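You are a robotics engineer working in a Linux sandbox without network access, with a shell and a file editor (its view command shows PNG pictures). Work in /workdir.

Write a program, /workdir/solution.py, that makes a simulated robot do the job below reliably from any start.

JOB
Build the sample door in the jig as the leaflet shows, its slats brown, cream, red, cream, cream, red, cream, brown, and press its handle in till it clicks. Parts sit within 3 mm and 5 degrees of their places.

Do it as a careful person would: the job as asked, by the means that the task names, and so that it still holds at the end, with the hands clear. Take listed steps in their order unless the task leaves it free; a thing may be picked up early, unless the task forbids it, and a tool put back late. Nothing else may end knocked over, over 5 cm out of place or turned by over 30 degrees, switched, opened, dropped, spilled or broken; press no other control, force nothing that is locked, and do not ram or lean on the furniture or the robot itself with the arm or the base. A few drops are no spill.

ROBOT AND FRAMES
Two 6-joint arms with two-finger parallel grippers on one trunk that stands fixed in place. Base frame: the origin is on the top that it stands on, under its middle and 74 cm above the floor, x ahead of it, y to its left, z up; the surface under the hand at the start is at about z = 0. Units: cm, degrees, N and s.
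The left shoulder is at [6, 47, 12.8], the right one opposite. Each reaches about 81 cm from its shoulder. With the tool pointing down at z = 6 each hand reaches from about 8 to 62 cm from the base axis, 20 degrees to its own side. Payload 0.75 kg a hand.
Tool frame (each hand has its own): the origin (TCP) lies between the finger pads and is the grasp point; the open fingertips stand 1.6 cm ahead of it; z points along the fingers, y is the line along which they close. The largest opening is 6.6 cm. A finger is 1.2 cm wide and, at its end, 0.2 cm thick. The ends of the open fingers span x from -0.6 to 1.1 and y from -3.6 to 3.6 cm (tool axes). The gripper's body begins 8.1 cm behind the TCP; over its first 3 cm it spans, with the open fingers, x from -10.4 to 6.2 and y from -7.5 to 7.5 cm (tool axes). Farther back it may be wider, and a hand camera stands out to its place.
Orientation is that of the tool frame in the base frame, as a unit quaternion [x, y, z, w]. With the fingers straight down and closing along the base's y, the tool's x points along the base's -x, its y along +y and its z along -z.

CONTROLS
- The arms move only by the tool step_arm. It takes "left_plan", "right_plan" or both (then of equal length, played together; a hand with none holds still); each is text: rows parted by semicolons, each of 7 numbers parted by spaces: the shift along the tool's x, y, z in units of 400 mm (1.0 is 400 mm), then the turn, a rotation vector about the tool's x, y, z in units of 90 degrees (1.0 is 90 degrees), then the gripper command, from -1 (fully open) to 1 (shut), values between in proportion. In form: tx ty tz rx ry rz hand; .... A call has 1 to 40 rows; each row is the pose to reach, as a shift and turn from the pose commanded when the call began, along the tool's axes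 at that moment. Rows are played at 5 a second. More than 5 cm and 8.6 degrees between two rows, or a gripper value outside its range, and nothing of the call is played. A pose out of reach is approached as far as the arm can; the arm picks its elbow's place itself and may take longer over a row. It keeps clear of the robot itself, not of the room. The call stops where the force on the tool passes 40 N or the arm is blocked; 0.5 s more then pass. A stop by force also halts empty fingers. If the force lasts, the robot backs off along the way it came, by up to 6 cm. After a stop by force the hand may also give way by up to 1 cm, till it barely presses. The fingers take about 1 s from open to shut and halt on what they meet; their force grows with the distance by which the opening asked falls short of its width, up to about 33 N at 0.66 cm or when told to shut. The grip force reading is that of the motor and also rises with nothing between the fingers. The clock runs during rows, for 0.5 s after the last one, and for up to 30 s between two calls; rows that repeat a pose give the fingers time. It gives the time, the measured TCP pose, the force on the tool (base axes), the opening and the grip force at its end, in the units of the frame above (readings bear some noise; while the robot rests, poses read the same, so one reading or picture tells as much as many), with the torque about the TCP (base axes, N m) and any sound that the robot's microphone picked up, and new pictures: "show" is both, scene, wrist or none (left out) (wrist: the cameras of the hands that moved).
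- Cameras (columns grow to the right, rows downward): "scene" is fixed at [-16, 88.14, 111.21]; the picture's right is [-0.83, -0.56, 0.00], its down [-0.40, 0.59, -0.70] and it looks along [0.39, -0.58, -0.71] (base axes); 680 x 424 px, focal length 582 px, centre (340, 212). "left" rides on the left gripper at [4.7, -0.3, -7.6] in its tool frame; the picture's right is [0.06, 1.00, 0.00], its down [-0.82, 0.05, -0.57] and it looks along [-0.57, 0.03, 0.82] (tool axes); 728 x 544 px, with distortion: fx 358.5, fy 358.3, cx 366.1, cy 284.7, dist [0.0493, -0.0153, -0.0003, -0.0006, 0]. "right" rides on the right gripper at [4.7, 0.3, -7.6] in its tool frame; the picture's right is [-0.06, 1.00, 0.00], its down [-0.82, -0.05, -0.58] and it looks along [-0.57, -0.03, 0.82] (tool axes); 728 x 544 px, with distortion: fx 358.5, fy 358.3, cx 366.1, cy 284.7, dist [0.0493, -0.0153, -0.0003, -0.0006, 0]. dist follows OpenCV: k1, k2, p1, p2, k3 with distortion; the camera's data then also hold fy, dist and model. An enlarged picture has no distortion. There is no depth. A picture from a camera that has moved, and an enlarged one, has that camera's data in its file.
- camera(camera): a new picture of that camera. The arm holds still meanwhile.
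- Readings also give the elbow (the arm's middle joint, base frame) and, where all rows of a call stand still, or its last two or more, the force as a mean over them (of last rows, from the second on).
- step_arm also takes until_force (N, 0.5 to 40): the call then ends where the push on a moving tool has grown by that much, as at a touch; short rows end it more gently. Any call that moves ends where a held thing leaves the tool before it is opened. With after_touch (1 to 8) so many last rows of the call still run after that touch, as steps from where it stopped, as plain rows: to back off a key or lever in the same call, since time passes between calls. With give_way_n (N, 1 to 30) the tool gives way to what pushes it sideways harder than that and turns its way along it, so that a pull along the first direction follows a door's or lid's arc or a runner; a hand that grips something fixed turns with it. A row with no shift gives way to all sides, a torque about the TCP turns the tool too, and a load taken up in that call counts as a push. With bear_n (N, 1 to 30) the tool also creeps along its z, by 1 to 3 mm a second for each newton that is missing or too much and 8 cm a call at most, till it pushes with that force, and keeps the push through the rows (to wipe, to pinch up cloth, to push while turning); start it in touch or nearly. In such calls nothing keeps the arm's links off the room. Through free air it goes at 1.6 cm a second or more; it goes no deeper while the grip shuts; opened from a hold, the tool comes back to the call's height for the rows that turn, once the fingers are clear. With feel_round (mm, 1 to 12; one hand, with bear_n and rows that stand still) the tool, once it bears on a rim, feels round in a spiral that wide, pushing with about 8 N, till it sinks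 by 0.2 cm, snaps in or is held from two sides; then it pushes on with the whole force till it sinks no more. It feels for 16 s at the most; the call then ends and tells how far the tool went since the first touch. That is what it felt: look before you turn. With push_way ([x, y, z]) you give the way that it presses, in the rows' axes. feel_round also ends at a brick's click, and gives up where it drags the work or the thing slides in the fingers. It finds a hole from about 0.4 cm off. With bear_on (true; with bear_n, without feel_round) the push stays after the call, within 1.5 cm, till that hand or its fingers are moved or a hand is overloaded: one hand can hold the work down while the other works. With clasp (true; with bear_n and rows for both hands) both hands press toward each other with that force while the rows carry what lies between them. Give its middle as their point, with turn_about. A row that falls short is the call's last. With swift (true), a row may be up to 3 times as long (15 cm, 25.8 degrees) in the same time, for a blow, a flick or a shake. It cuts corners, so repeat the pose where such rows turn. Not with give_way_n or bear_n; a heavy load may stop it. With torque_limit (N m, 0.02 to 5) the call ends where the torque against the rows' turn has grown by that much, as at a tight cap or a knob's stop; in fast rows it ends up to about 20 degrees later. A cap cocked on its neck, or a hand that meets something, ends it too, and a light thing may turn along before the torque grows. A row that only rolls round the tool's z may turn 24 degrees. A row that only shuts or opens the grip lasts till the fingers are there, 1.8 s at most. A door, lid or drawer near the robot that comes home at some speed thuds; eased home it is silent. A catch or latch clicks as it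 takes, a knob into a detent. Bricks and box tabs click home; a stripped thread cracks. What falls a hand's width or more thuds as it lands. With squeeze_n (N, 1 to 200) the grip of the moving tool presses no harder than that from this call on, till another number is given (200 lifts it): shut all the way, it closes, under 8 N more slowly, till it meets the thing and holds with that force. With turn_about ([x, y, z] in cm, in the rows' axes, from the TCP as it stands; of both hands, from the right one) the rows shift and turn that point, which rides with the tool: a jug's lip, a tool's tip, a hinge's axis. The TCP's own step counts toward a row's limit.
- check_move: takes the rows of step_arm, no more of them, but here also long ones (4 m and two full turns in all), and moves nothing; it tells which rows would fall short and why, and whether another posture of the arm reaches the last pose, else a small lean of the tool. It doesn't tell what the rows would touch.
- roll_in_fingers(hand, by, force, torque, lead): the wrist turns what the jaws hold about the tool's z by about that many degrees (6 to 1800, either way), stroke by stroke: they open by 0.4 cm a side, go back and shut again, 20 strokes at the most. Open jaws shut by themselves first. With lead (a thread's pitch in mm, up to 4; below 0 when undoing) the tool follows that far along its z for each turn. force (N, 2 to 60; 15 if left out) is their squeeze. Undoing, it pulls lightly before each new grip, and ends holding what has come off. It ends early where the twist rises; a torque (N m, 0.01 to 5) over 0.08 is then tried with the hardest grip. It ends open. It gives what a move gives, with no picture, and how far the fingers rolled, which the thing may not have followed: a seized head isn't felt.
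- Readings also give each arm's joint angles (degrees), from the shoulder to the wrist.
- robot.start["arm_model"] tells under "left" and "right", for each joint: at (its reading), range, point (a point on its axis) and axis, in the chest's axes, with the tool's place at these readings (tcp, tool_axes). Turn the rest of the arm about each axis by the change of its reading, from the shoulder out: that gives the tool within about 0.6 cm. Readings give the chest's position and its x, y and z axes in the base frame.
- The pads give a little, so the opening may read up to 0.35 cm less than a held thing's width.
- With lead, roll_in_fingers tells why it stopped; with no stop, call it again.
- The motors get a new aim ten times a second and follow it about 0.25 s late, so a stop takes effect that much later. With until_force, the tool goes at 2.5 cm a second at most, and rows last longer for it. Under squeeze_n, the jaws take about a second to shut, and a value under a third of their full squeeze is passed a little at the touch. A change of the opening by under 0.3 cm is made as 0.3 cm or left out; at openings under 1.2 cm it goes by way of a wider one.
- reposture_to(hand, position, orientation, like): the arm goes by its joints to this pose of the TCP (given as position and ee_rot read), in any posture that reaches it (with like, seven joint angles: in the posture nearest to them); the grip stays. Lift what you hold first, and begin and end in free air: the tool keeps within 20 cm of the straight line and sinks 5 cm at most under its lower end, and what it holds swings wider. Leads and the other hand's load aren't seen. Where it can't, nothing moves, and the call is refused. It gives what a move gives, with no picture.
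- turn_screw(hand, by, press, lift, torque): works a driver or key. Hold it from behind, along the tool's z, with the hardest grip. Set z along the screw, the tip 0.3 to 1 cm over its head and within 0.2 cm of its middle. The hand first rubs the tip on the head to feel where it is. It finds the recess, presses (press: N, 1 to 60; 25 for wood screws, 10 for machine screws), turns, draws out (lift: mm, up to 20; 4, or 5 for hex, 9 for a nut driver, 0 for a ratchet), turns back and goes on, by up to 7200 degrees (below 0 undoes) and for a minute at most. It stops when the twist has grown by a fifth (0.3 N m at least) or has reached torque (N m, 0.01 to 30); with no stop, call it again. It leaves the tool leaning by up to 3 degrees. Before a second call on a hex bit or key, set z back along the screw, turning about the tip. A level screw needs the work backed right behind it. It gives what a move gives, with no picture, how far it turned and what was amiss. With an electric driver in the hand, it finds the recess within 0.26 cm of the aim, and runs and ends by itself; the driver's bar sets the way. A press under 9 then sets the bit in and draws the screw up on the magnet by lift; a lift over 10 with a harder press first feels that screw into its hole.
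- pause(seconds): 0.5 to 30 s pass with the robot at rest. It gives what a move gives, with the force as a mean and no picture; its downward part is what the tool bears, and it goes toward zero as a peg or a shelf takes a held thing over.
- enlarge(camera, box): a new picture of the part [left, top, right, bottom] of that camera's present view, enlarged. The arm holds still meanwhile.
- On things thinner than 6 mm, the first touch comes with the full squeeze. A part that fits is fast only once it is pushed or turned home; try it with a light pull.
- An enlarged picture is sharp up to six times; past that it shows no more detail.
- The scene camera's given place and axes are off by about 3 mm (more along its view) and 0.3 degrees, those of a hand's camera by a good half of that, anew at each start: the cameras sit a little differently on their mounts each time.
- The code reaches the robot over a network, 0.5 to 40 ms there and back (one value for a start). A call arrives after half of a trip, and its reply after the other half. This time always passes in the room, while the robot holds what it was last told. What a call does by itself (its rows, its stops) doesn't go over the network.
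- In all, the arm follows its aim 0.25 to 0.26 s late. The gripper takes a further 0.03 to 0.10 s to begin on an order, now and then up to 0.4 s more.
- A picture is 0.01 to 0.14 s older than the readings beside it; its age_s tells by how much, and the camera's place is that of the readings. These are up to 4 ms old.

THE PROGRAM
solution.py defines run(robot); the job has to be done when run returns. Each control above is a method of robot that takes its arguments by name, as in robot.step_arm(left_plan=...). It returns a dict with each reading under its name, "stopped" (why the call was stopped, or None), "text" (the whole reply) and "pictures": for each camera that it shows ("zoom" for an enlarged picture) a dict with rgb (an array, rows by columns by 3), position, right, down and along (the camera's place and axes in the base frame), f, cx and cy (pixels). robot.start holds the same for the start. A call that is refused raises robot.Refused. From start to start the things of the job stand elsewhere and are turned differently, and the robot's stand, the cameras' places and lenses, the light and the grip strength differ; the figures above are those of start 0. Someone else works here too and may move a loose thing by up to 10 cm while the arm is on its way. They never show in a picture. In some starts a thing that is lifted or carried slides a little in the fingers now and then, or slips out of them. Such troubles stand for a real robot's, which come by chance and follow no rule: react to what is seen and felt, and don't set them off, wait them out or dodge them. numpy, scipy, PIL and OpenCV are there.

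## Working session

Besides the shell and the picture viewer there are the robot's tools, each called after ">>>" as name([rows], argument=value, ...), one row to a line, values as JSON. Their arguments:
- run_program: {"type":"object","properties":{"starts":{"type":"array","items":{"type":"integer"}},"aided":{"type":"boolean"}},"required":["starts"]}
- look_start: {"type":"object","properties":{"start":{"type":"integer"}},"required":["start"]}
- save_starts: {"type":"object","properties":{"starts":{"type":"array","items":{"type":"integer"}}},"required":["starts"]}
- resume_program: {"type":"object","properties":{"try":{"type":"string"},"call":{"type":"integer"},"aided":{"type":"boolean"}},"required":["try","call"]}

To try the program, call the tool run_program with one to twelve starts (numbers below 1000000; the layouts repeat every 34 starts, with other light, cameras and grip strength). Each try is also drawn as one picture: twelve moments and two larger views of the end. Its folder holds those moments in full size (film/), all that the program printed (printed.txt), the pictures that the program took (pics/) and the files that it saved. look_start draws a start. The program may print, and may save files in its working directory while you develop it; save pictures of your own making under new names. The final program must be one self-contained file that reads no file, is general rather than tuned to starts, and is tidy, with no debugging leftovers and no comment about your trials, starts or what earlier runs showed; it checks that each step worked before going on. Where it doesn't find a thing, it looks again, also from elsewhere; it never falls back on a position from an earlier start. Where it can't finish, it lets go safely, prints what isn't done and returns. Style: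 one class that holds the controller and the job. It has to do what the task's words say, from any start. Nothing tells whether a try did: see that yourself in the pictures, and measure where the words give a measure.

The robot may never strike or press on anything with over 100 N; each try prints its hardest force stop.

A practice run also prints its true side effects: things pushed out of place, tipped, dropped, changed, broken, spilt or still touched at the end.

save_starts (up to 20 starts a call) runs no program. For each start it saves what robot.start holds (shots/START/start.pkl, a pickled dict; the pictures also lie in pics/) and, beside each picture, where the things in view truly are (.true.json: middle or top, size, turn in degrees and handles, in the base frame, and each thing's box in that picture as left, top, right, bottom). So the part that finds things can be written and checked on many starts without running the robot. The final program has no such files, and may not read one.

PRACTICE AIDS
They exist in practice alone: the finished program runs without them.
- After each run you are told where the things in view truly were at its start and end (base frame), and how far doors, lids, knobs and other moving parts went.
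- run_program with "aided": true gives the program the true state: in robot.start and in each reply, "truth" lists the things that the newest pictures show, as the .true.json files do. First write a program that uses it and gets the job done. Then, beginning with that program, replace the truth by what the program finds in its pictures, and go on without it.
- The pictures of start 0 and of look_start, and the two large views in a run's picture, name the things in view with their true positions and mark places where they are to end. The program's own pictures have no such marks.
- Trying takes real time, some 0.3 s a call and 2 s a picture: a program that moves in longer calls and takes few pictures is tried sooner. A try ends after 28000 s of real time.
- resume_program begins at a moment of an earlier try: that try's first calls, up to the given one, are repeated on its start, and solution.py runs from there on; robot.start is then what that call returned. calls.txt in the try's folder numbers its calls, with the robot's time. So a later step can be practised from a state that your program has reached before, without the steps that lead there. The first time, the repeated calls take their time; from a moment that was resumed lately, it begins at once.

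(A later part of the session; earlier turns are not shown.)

```bash
cd /workdir; sed -n 1,420p solution.py
```

```text
"""Builds the slatted sample door in its jig and presses its handle in.

Lengths are in cm and angles in degrees. A pose is a 4 x 4 matrix; most helpers also take stacks of them.
A part's own frame lies in its middle, with x along it, y through its thickness and z across its height.
"""
import itertools
from collections import Counter
from contextlib import suppress
from functools import cache
from types import SimpleNamespace as Record

import cv2
import numpy as np
from scipy.ndimage import maximum_filter
from scipy.spatial.transform import Rotation


# ---------------------------------------------------------------- geometry

def shift(x, y, z):
    T = np.tile(np.eye(4), np.broadcast(x, y, z).shape + (1, 1))
    T[..., 0, 3], T[..., 1, 3], T[..., 2, 3] = x, y, z
    return T


def turn(axis, angle):
    """A turn about the axis "x", "y" or "z"."""
    i, j = {"x": (1, 2), "y": (2, 0), "z": (0, 1)}[axis]
    angle = np.radians(angle)
    T = np.tile(np.eye(4), angle.shape + (1, 1))
    T[..., i, i] = T[..., j, j] = np.cos(angle)
    T[..., j, i], T[..., i, j] = np.sin(angle), -np.sin(angle)
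    return T


def pose_of(step):
    """The pose of six numbers: a shift and a rotation vector."""
    step = np.array(step, float)
    T = shift(step[..., 0], step[..., 1], step[..., 2])
    turns = Rotation.from_rotvec(step[..., 3:].reshape(-1, 3), degrees=True).as_matrix()
    T[..., :3, :3] = turns.reshape(T[..., :3, :3].shape)
    return T


def step_of(T):
    turns = Rotation.from_matrix(T[..., :3, :3].reshape(-1, 3, 3)).as_rotvec(degrees=True)
    return np.concatenate([T[..., :3, 3], turns.reshape(T[..., :3, 3].shape)], -1)


def frame(position, axes):
    T = shift(*position)
    T[:3, :3] = Rotation.from_matrix(np.column_stack(axes)).as_matrix()
    return T


def inverse(T):
    return np.linalg.inv(T)


def carry(T, points):
    return np.asarray(points, float) @ np.swapaxes(T[..., :3, :3], -1, -2) + T[..., None, :3, 3]


def length(vectors):
    return np.linalg.norm(vectors, axis=-1)


def among(thing, things):
    return any(thing is other for other in things)


def unit(vectors):
    return vectors / np.maximum(length(vectors), 1e-9)[..., None]


def heading_of(vectors):
    return np.degrees(np.arctan2(vectors[..., 1], vectors[..., 0]))


def footing(pose):
    """The level frame on the bench right under a pose."""
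    return shift(*pose[:2, 3], 0) @ turn("z", heading_of(pose[:3, 0]))


def apart(A, B):
    """The distance and the angle between two poses."""
    step = step_of(inverse(A) @ B)
    return length(step[..., :3]), length(step[..., 3:])


def alike(A, B, far, angle):
    """Whether two poses lie within this distance and angle of each other."""
    return np.less(apart(A, B), (far, angle)).all()


def between(A, B, shares):
    return A @ pose_of(np.multiply.outer(shares, step_of(inverse(A) @ B)))


def box(x, y, z):
    """A box as its low and high corner; a single number stands for the span from minus to plus that."""
    return np.array([sorted(s) if np.ndim(s) else (-s, s) for s in (x, y, z)], float).T


def mirrored(boxes, axis):
    boxes = np.array(boxes).reshape(-1, 2, 3)
    return np.concatenate([boxes, np.sort(boxes * (1 - 2 * np.eye(3)["xyz".index(axis)]), axis=1)])


def corners(bounds):
    return np.array(list(itertools.product(*bounds.T)))


def spheres_in(boxes):
    """Spheres (x, y, z, radius) that roughly fill these boxes."""
    spheres = []
    for low, high in boxes:
        radius = (high - low).min() / 2
        spans = [np.linspace(a + radius, b - radius, 1 + int(np.ceil((b - a - 2.2 * radius) / max(1.5 * radius, 0.9))))
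                 for a, b in zip(low, high)]
        spheres += [(*centre, 1.15 * radius) for centre in itertools.product(*spans)]
    return np.array(spheres)


def edge_sites(boxes, spacing):
    """Short pieces of the edges of a union of boxes: middle, half span, outward direction and edge number."""
    cuts = [np.unique(np.r_[boxes[:, :, k].ravel().round(4), -1e3, 1e3]) for k in range(3)]
    cells = np.stack(np.meshgrid(*[(c[1:] + c[:-1]) / 2 for c in cuts], indexing="ij"), -1)[..., None, :]
    filled = ((cells > boxes[:, 0]) & (cells < boxes[:, 1])).all(-1).any(-1)
    sites = []
    for a, b, c in ((0, 1, 2), (1, 2, 0), (2, 0, 1)):
        grid = filled.transpose(a, b, c)
        for j, k in np.ndindex(grid.shape[1] - 1, grid.shape[2] - 1):
            first = 0
            for around, run in itertools.groupby(map(tuple, grid[:, j:j + 2, k:k + 2].reshape(-1, 4))):
                last = first + len(list(run))
                start, span, first = cuts[a][first], cuts[a][last] - cuts[a][first], last
                if sum(around) % 2 == 0 or span < 0.25:
                    continue
                count, edge = int(np.ceil(span / spacing)), len(sites)
                for n in range(count):
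                    site = np.zeros((3, 3))
                    site[0, [a, b, c]] = start + span * (n + 0.5) / count, cuts[b][j + 1], cuts[c][k + 1]
                    site[1, a] = 0.36 * span / count
                    site[2, [b, c]] = np.array(around) @ [(1, 1), (1, -1), (-1, 1), (-1, -1)]
                    site[0] -= site[2] * BEVEL * (sum(around) == 1)
                    sites.append((*site.ravel(), edge, sum(around)))
    sites = np.array(sites)
    return Record(middle=sites[:, :3], half=sites[:, 3:6], out=sites[:, 6:9], edge=sites[:, 9].astype(int),
                  convex=sites[:, 10] == 1)


def top_spots(boxes, up, count=48):
    """Points spread over what shows of a union of boxes from the side up."""
    low, high, axis = boxes[:, 0].min(0), boxes[:, 1].max(0), np.argmax(np.abs(up))
    spots = low + (high - low) * (np.arange(4 * count)[:, None] * (0.618034, 0.754878, 0.56984) % 1)
    over = np.delete((spots[:, None] > boxes[:, 0] + 0.2) & (spots[:, None] < boxes[:, 1] - 0.2), axis, -1).all(-1)
    spots[:, axis] = up[axis] * np.where(over, (up[axis] * boxes[:, :, axis]).max(1), -np.inf).max(1)
    return spots[over.any(1)][:count]


def shape(*groups, flips="", spacing=1.5, hollow=0.0):
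    """A rigid shape made of boxes.

    flips names the axes about which half a turn leaves it as it is; hollow is half the length of a slot in its top.
    """
    boxes = np.concatenate([np.reshape(group, (-1, 2, 3)) for group in groups])
    bounds = np.array([boxes[:, 0].min(0), boxes[:, 1].max(0)])
    tops = {up: top_spots(boxes, up) for up in ((0, 0, 1), (0, 0, -1), (0, 1, 0), (0, -1, 0))}
    return Record(boxes=boxes, bounds=bounds, half=bounds[1], sites=edge_sites(boxes, spacing), hollow=hollow,
                  spheres=spheres_in([bounds]), tops={up: spots for up, spots in tops.items() if len(spots)},
                  flips=np.array([np.eye(4)] + [turn(axis, 180) for axis in flips]))


def top_of(model, pose):
    return model.tops[max(model.tops, key=lambda up: pose[2, :3] @ up)]


def solids(pairs):
    """Packs pairs of a pose and its boxes for tests on all the boxes at once."""
    pairs = [(T, np.reshape(boxes, (-1, 2, 3))) for T, boxes in pairs]
    boxes = np.concatenate([boxes for _, boxes in pairs])
    poses = np.concatenate([np.tile(T, (len(boxes), 1, 1)) for T, boxes in pairs]) @ shift(*boxes.mean(1).T)
    half = (boxes[:, 1] - boxes[:, 0]) / 2
    return Record(into=inverse(poses)[:, :3].astype(np.float32), half=half.astype(np.float32),
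                  middle=poses[:, :3, 3], reach=np.einsum("mij,mj->mi", abs(poses[:, :3, :3]), half))


def into_solids(packed, points, chosen=slice(None)):
    """The points in the frame of each box, as (axis, box, point)."""
    into = packed.into[chosen].transpose(1, 0, 2)
    return into[..., :3] @ points.T.astype(np.float32) + into[..., 3:]


def gap_to(packed, centres, radii, limit=6.0):
    """For each row of spheres, its least distance from the boxes, up to the limit."""
    points, pad = centres.reshape(-1, 3), radii.max() + limit
    near = ((packed.middle + packed.reach > points.min(0) - pad)
            & (packed.middle - packed.reach < points.max(0) + pad)).all(1)
    beyond = np.maximum(abs(into_solids(packed, points, near)) - packed.half[near].T[..., None], 0)
    gaps = np.sqrt((beyond * beyond).sum(0).min(0, initial=1e4)).reshape(centres.shape[:-1]) - radii
    return np.minimum(gaps.min(-1), limit)


def hidden(packed, points, eye):
    """Which points have a box between them and the eye."""
    start, end = into_solids(packed, points), into_solids(packed, eye[None])
    way = np.where(abs(end - start) < 1e-6, 1e-6, end - start)
    middle, span = -start / way, packed.half.T[..., None] / abs(way)
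    enter, leave = (middle - span).max(0), (middle + span).min(0)
    return ((leave > np.maximum(enter, 0)) & (enter < 1) & (leave < 1)).any(0)


# ---------------------------------------------------------------- the job

BEVEL = 0.015
SHAPES = {
    "slat": shape(box(7.44, 0.65, 0.8), box(8.25, 0.3, 0.8), flips="xyz"),
    "rail": shape(box(7.46, 0.95, 1.5), box(8.25, 0.3, 1.5), flips="xyz"),
    "slotted rail": shape(box(7.46, 0.95, (-1.5, 0.3)), mirrored(box(7.46, (0.18, 0.95), 1.5), "y"),
                          mirrored([box((3.03, 7.46), 0.95, 1.5), box((3.03, 8.25), 0.3, 1.5)], "x"),
                          flips="z", hollow=3),
    "stile": shape(box(12, 0.95, (-1.6, 0.72)), mirrored(box(12, (0.35, 0.95), 1.6), "y"), flips="z", hollow=12),
    "handle": shape(box(4.2, 0.57, (0.9, 2.02)), box(4.0, 0.69, (-1.14, -0.87)), box(3.0, 0.15, (-2.05, -1.0)),
                    mirrored(box((2.4, 3.2), 0.1, 1.0), "x"), flips="z", spacing=1.0),
    "stand": shape(mirrored(box(5, (0.25, 1.8), (0, 1.15)), "y"), mirrored(box((3.1, 5), 1.8, (0, 1.15)), "x"),
                   flips="z"),
    "jig": shape(box(15, 4.95, (0, 0.82)), box(7.47, 3, (0, 3)), mirrored(box(13.5, (1.005, 3), (0, 3)), "y"),
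                 mirrored([box((10.76, 13.5), 3, (0, 3)), box((10.76, 13), 2.15, (0, 6.85)),
                           *mirrored(box((9.15, 13), (1.005, 2.15), (0, 6.85)), "y")], "x"), spacing=2.0),
    "leaflet": shape(box(21, (0, 0.2), (0, 29.7)), spacing=3.0),
}
# How each thing may lie on the bench; the parts come in the first way and may fall into the others.
RESTS = {
    "slat": [shift(0, 0, 0.8), shift(0, 0, 0.65) @ turn("x", 90)],
    "rail": [shift(0, 0, 1.5), shift(0, 0, 0.95) @ turn("x", 90)],
    "slotted rail": [shift(0, 0, 1.5), shift(0, 0, 0.95) @ turn("x", 90), shift(0, 0, 1.5) @ turn("x", 180)],
    "stile": [shift(0, 0, 0.95) @ turn("x", 90), shift(0, 0, 1.6), shift(0, 0, 1.6) @ turn("x", 180)],
    "handle": [shift(0, 0, 0.67) @ turn("x", 92)],
    "stand": [np.eye(4)],
    "jig": [np.eye(4)],
    "leaflet": [turn("x", -27)],
}
# How a fallen part may rest on other things: by how much its lower end is raised, and its tilt.
POSTURES = ((0, 0), (0, 6), (0, 13), (0, 22), (1.3, 0), (3, 0), (1.3, 10))
SLATS = ("brown", "cream", "red", "cream", "cream", "red", "cream", "brown")
STEPS = ([("stile", "oak")] * 2 + [("rail", "oak")] + [("slat", stuff) for stuff in SLATS[:4]] + [("rail", "oak")]
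         + [("slat", stuff) for stuff in SLATS[4:]] + [("slotted rail", "oak"), ("handle", "brass")])
JIG_HULL = np.concatenate([[box(16.5, 4.95, (0, 0.9)), box(13.5, 3, (0, 3))],
                           mirrored(box((9.15, 13), 2.15, (0, 6.85)), "x")])
POCKET_MIDDLE, POCKET_FLOOR, POCKET_TOP, DECK, DOOR_TOP, HANDLE_RISE = 9.115, 0.82, 6.85, 3.0, 24.82, 1.15
LEDGES = (POCKET_FLOOR, SHAPES["stand"].half[2], DECK)
DOOR_HULL = box(12.2, 2.5, (0, DOOR_TOP + 1.5))
HANDLE_FOOT = np.concatenate([SHAPES["handle"].boxes[1:3], mirrored(box((2.25, 3.3), 0.45, (-0.9, 0.9)), "x")])
# How a part enters its opening, in the opening's frame: the corner of its foot that goes first, that corner's key
# poses (along, across, up, pitch, roll), the depth that shows it is in, what a camera must see and what it enlarges.
ENTRIES = {
    "stile": Record(corner=(1.6, 0.95), depth=0.8, sights=corners(box((-2.4, 4.1), 2.5, (-4, 7))),
                    window=box((-2.4, 4.1), 2.5, (-4, 7)),
                    keys=[(-0.45, -0.25, 0.6, 0, 9), (-0.45, -0.25, -0.13, 0, 9), (-0.45, 0.25, -0.18, 0, 9),
                          (-0.45, 0.25, -0.7, 0, 7), (-0.45, 0.1, -1.3, -1, 3), (-0.45, 0, -1.9, -2, 0)]),
    "rail": Record(corner=(8, 0.3), depth=0.5, window=box(11, 1.5, (-2, 4)),
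                   sights=np.vstack([corners(end) for end in mirrored(box((7, 11), 1.2, 1.5), "x")]),
                   keys=[(-0.3, -0.25, 0.5, 2.5, 8), (-0.3, -0.25, -0.15, 2.5, 8), (-0.3, 0.45, -0.45, 2.7, 8),
                         (0.2, 0, -0.5, 2.9, 8), (0.2, -0.25, -0.5, 2.7, 8), (0.2, -0.25, -0.5, 1.25, 8),
                         (0.2, 0.45, -0.6, 0.35, 7), (0, 0, -1.2, 0, 0)]),
    "handle": Record(corner=(3, 0.15), depth=0.25, sights=corners(box(4.5, 1, (0, 3))), window=box(7, 1.5, (-2, 5)),
                     keys=[(-0.5, -0.25, 0.5, 7, 12), (-0.5, -0.25, -0.15, 7, 12), (-0.5, 0.4, -0.35, 7, 12),
                           (-0.5, 0.1, -0.45, 7, 0), (0.35, 0, -0.45, 7, 0), (0.35, 0, -0.55, 0, 0),
                           (-0.05, 0, -0.75, 0, 0)]),
}


# ---------------------------------------------------------------- the robot

HANDS = ("left", "right")
OTHER = {"left": "right", "right": "left"}
SIDE = {"left": 1, "right": -1}
ELBOW, FOREARM, WRIST = (5.955, 0, 30.0), 30.0, 19.98
JOINT_RANGE = np.array([(-172, -100, 24, -170, 8, -170), (172, 68, 172, 170, 122, 170)])
OPEN = 6.6
UPPER_ARM_BOXES = np.array([box(3.5, 3.5, (-3, 27)), box((-3, 9), 3.5, (24, 33.5))])
FOREARM_BOXES = np.array([box(3, 3, (-3, 33))])
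HAND_BOXES = np.array([box(1.8, 7.5, (-10.2, -7.5)), box((-3.8, 1.5), 2.2, (-13.5, -8.7)),
                       box((-11.5, -6.7), 2.2, (-13.8, -9.6)), box((-7, -3), 2.2, (-13.8, -11.5)),
                       box((1.7, 6.2), 1.2, (-9.7, -7.3)), box(3.7, 3.7, (-23, -13.5))])
HAND_KNOBS = np.array([(x, side * y, z, radius) for side in (-1, 1) for x, y, z, radius in (
    (0.6, 3.4, 1.4, 0.3), (0, 4.4, -3, 2.4), (0, 6.1, -8.5, 2.1), (5, 0, -8.5, 1.6), (-9.4, 0, -11.7, 2.6),
    (0, 0, -18, 4))])
BASE_BOXES = np.array([box(10.5, 10.5, (0, 3)), box((-19, 8.5), 4.5, (0, 8)), box(4.5, 8.5, (0, 8)),
                       box(6.5, 6.5, (0, 8)), box(5, 5, (0, 17))])
FURNITURE = np.concatenate([[box((-30, 6), 6, (0, 6)), box((-40, 4), 4.5, (0, 110))],
                            mirrored(BASE_BOXES + (6, 47, 0), "y")])
TABLE = box(200, 200, (-50, 0))
UNSEEN_BACK = np.array([box((43, 150), 150, (0, 14)), box((50, 150), 150, (0, 28)), box((60, 150), 150, (0, 150))])


def shoulder_of(hand):
    return shift(6, 47 * SIDE[hand], 12.8)


def link_poses(shoulder, joints):
    """The poses of upper arm, forearm and tool."""
    q = np.moveaxis(joints, -1, 0)
    upper = shoulder @ turn("z", q[0]) @ turn("y", q[1])
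    fore = upper @ shift(*ELBOW) @ turn("y", q[2]) @ turn("z", q[3])
    return upper, fore, fore @ shift(0, 0, FOREARM) @ turn("y", q[4]) @ turn("z", q[5]) @ shift(0, 0, WRIST)


def joints_for(shoulder, tool):
    """The joint angles for a tool pose, elbow up; a pose beyond reach gives a stretched arm."""
    tool = inverse(shoulder) @ tool
    x, y, z = np.moveaxis(tool[..., :3, 3] - WRIST * tool[..., :3, 2], -1, 0)
    upper, far, lean = length(ELBOW), np.sqrt(x * x + y * y + z * z), np.arctan2(np.hypot(x, y), z)
    at_shoulder = np.arccos(np.clip((upper ** 2 + far ** 2 - FOREARM ** 2) / (2 * upper * far), -1, 1))
    at_wrist = np.arccos(np.clip((FOREARM ** 2 + far ** 2 - upper ** 2) / (2 * FOREARM * far), -1, 1))
    pan, lift, slope = np.degrees([np.arctan2(y, x), lean - at_shoulder - np.arctan2(ELBOW[0], ELBOW[2]),
                                   lean + at_wrist])
    rest = turn("y", -slope) @ turn("z", -pan) @ tool
    wrist = np.degrees([np.arctan2(rest[..., 1, 2], rest[..., 0, 2]), np.arccos(np.clip(rest[..., 2, 2], -1, 1)),
                        np.arctan2(rest[..., 2, 1], -rest[..., 2, 0])])
    return np.stack([pan, lift, slope - lift, *wrist], -1)


def gap_to_box(points, bounds):
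    return length(points - points.clip(*bounds))


def own_gap(joints):
    """How far the hand stays outside the zones that the robot keeps free around that arm's base and upper arm."""
    upper, _, tool = link_poses(shift(0, 0, 12.8), joints)
    knobs = carry(tool, HAND_KNOBS[:, :3])
    turret = np.hypot(np.maximum(length(knobs[..., :2]) - 6.2, 0), np.maximum(knobs[..., 2] - 4.1, 0)) - 6
    rest = np.minimum(gap_to_box(knobs, box((-13.8, 0), 5.2, 5.9)),
                      gap_to_box(carry(inverse(upper), knobs), box(0, 3, (0, 30)))) - 4.1
    return (np.minimum(turret, rest) - HAND_KNOBS[:, 3]).min(-1)


def load_gap(joints, part):
    """How far a held part stays from the arm that carries it."""
    upper, fore, tool = link_poses(np.eye(4), joints)
    centres, radii = carry(part.grasp, part.shape.spheres[:, :3]), part.shape.spheres[:, 3]
    return (np.minimum(gap_to_box(carry(inverse(upper) @ tool, centres), UPPER_ARM_BOXES[0]),
                       gap_to_box(carry(inverse(fore) @ tool, centres), FOREARM_BOXES[0])) - radii).min(-1)


def slack(joints):
    """How many degrees the nearest joint is from the end of its range, or the arm from folding onto itself."""
    return np.minimum(np.minimum(joints - JOINT_RANGE[0], JOINT_RANGE[1] - joints).min(-1), 3 * own_gap(joints))


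def gravity_load(joints):
    """The rough torque of the arm's own weight on each joint, in N m."""
    upper, fore, tool = link_poses(np.eye(4), joints)
    elbow, wrist = fore[..., :3, 3], tool[..., :3, 3] - WRIST * tool[..., :3, 2]
    hand = 9 * (tool @ [-0.8, 0, -10, 1])[..., :3]
    arm = hand + 7 * (elbow + wrist) / 2
    levers = [0 * hand, arm + 8 * elbow / 2, arm - 16 * elbow, hand - 9 * wrist, hand - 9 * wrist, hand - 9 * wrist]
    axes = [upper[..., :3, 1]] * 3 + [fore[..., :3, 2], fore[..., :3, 1], tool[..., :3, 2]]
    return np.stack([(np.cross(lever, [0, 0, -0.01]) * axis).sum(-1) for lever, axis in zip(levers, axes)], -1)


def finger_boxes(opening):
    """Both tapering fingers and their sliders, as slices."""
    slices = [box((0.1 - 0.424 * b, 1.1 + 0.273 * b), (0, min(0.15 + 0.33 * b, 2)), (1.6 - b, 1.6 - a))
              for a, b in itertools.pairwise((0, 0.7, 1.5, 2.5, 3.6, 5, 7))] + [box(2.2, (0.5, 2.7), (-8, -5.4))]
    return mirrored(np.array(slices) + (0, opening / 2, 0), "y")


def finger_spheres(opening):
    spheres = []
    for back in (0.2, 0.6, 1.2, 2, 3, 4.2, 5.6, 7, 8.5):
        wide = min(back, 6.6)
        radius, low, high = min(0.12 + 0.17 * back, 1.3), 0.1 - 0.424 * wide, 1.1 + 0.273 * wide
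        spheres += [(x, side * (opening / 2 + radius), 1.6 - back, radius * (1 + 0.04 * back))
                    for x in np.linspace(low + radius, high - radius, 3) for side in (-1, 1)]
    return np.array(spheres)


ARM_SPHERES = [spheres_in(boxes) + (0, 0, 0, 0.3) for boxes in (UPPER_ARM_BOXES[1:], FOREARM_BOXES, HAND_BOXES)]

HAND_CORNERS = np.concatenate([corners(bounds) for bounds in HAND_BOXES])
# The roll and skew of the hand against a part that it picks up, in the order in which they are tried.
TWISTS = [[(0, 0)], [(-15, 0), (15, 0)], [(-28, 0), (28, 0)], [(0, -20), (0, 20)], [(0, -38), (0, 38)],
          list(itertools.product((-20, 20), (-35, 35)))]
# How a part may have slid and pivoted between the pads, and by how much less a fit that starts from there counts.
SLIPS = ([(0, 0, 0), (0, 0, 0.04)] + [(slide, 0, 0.1) for slide in (2, -2, 4, -4)]
         + [(slide, side * pivot, 0.13 if slide or pivot > 50 else 0.1)
            for slide in (0, 2, -2) for pivot in range(12, 100, 12) for side in (1, -1)])


def above_bench(tools):
    """Whether a hand in these poses stays above the bench."""
    body, tips = (carry(tools, points)[..., 2].min(-1) for points in (HAND_CORNERS, corners(finger_boxes(0)[0])))
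    return (body > 1.2) & (tips > -0.15)


@cache
def grasps_for(kind):
    """The ways to hold a part, as tool poses in its frame: from which side, at which spot and with what lean.

    Plans made with these keep a margin, since a part never comes to lie in the hand quite as planned.
    """
    grasps, handle = [], kind == "handle"
    half, middle = (np.array([4.2, 0.6, 0.6]), shift(0, 0, 1.45)) if handle else (SHAPES[kind].half, np.eye(4))
    packed, hand = solids([(np.eye(4), SHAPES[kind].bounds)]), ARM_SPHERES[2]
    for side in range(4):
        spots = {"stile": range(-8, 9, 2), "handle": [(-3, 0, 3), (-1, 0, 1), (), (-1, 0, 1)][side]}.get(
            kind, (-5, -4, -3, -1, 0, 1, 3, 4, 5))
        width, depth = 2 * half[1 + side % 2], min(half[2 - side % 2] - 0.22, 0.75)
        for spot, lean, flip in itertools.product(spots, (-45, -35, -25, -12, 0, 12, 25, 35, 45), (0, 180)):
            pose = (middle @ turn("x", 90 * side) @ shift(spot, 0, -depth) @ turn("y", lean)
                    @ shift(-0.5 * np.sign(lean), 0, 0) @ turn("x", 180) @ turn("z", flip) @ shift(-0.6, 0, -1.6))
            if gap_to(packed, carry(pose, hand[:, :3]), hand[:, 3]) > 0.3:
                grasps.append(Record(pose=pose, middle=middle, side=side, spot=spot, lean=lean, width=width,
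                                     spare=1.1 if handle and side % 2 else 2.3, margin=1))
    return grasps


# ---------------------------------------------------------------- fitting shapes to pictures
```

```bash
cd /workdir; awk '$2>1020 && $2<1230' runs/051_start118/calls.txt | tr '\n' ';' ; echo; ls runs/051_start118/pics | grep png | sed -n '1,5p;380,470p' | tr '\n' ' '
```

```text
652 1020.7 s step_arm;653 1021.8 s step_arm;654 1022.6 s step_arm;655 1023.5 s step_arm;656 1025.1 s step_arm;657 1025.1 s camera;658 1028.5 s step_arm;659 1031.9 s step_arm;660 1031.9 s enlarge;661 1032.0 s camera;662 1033.8 s step_arm;663 1034.5 s step_arm;664 1034.5 s enlarge;665 1034.6 s camera;666 1040.3 s step_arm;667 1040.4 s enlarge;668 1040.4 s camera;669 1041.8 s step_arm;670 1043.2 s step_arm;671 1044.6 s step_arm;672 1046.7 s step_arm;673 1046.7 s camera;674 1054.3 s step_arm;675 1054.3 s enlarge;676 1056.2 s step_arm;677 1056.9 s step_arm;678 1057.6 s step_arm;679 1058.4 s step_arm;680 1059.1 s step_arm;681 1059.1 s enlarge;682 1060.5 s step_arm;683 1061.3 s step_arm;684 1062.0 s step_arm;685 1063.2 s step_arm;686 1063.9 s step_arm;687 1065.8 s step_arm;688 1065.9 s camera;689 1071.2 s step_arm;690 1074.1 s step_arm;691 1074.1 s camera;692 1079.0 s step_arm;693 1083.9 s step_arm;694 1084.9 s step_arm;695 1084.9 s camera;696 1085.0 s camera;697 1086.6 s step_arm;698 1086.6 s camera;699 1086.7 s camera;700 1088.1 s step_arm;701 1088.8 s step_arm;702 1090.0 s step_arm;703 1090.7 s step_arm;704 1091.6 s step_arm;705 1093.2 s step_arm;706 1093.2 s camera;707 1097.1 s step_arm;708 1102.6 s step_arm;709 1102.6 s enlarge;710 1102.6 s camera;711 1104.5 s step_arm;712 1105.2 s step_arm;713 1105.2 s enlarge;714 1105.3 s camera;715 1110.8 s step_arm;716 1110.8 s enlarge;717 1110.9 s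 camera;718 1111.8 s step_arm;719 1112.8 s step_arm;720 1114.2 s step_arm;721 1116.2 s step_arm;722 1116.2 s camera;723 1122.2 s step_arm;724 1123.3 s step_arm;725 1123.3 s enlarge;726 1125.2 s step_arm;727 1126.0 s step_arm;728 1126.7 s step_arm;729 1127.4 s step_arm;730 1127.4 s enlarge;731 1128.9 s step_arm;732 1129.6 s step_arm;733 1130.5 s step_arm;734 1131.3 s step_arm;735 1133.2 s step_arm;736 1133.2 s camera;737 1138.1 s step_arm;738 1140.3 s step_arm;739 1141.0 s step_arm;740 1141.8 s reposture_to;741 1144.3 s step_arm;742 1144.3 s camera;743 1149.6 s step_arm;744 1149.6 s camera;745 1153.0 s step_arm;746 1153.0 s camera;747 1156.3 s step_arm;748 1156.3 s camera;749 1159.7 s step_arm;750 1159.7 s camera;751 1163.4 s step_arm;752 1163.4 s camera;753 1167.5 s step_arm;754 1167.5 s camera;755 1171.0 s step_arm;756 1171.0 s camera;757 1175.0 s step_arm;758 1175.0 s camera;759 1180.1 s step_arm;760 1180.1 s camera;761 1183.2 s step_arm;762 1183.2 s camera;763 1186.5 s step_arm;764 1186.5 s camera;765 1190.3 s step_arm;766 1190.3 s camera;767 1194.1 s step_arm;768 1194.2 s camera;769 1199.2 s step_arm;770 1199.2 s camera;771 1202.6 s step_arm;772 1202.6 s camera;773 1207.3 s step_arm;774 1207.3 s camera;775 1210.3 s step_arm;776 1210.3 s camera;777 1214.8 s step_arm;778 1214.9 s camera;779 1219.5 s step_arm;780 1219.5 s camera;781 1224.5 s step_arm;782 1224.5 s camera;783 1229.9 s step_arm;
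000_left.png 000_right.png 000_scene.png 003_left.png 006_left.png 413_left.png 415_left.png 417_right.png 418_left.png 420_right.png 421_left.png 429_right.png 433_zoom.png 434_right.png 437_zoom.png 438_right.png 440_zoom.png 441_right.png 447_right.png 449_zoom.png 453_zoom.png 460_right.png 465_right.png 467_right.png 469_right.png 473_zoom.png 475_zoom.png 480_right.png 483_zoom.png 484_right.png 487_zoom.png 488_right.png 490_zoom.png 491_right.png 496_right.png 499_zoom.png 502_zoom.png 507_left.png 513_left.png 515_left.png 517_left.png 521_zoom.png 523_zoom.png 530_left.png 533_zoom.png 534_left.png 536_zoom.png 537_left.png 539_zoom.png 540_left.png 545_left.png 548_left.png 551_zoom.png 555_zoom.png 560_left.png 563_left.png 565_right.png 566_left.png 568_right.png 569_left.png 575_right.png 580_zoom.png 581_right.png 584_zoom.png 585_right.png 587_zoom.png 588_right.png 593_right.png 595_left.png 597_zoom.png 603_zoom.png 610_left.png 613_left.png 615_right.png 616_left.png 618_right.png 619_left.png 629_right.png 632_zoom.png 633_right.png 640_zoom.png 641_right.png 643_zoom.png 644_right.png 646_zoom.png 647_right.png 654_zoom.png 655_right.png 658_zoom.png 659_right.png 661_zoom.png 662_right.png 665_zoom.png 666_right.png 668_zoom.png 669_right.png 
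```

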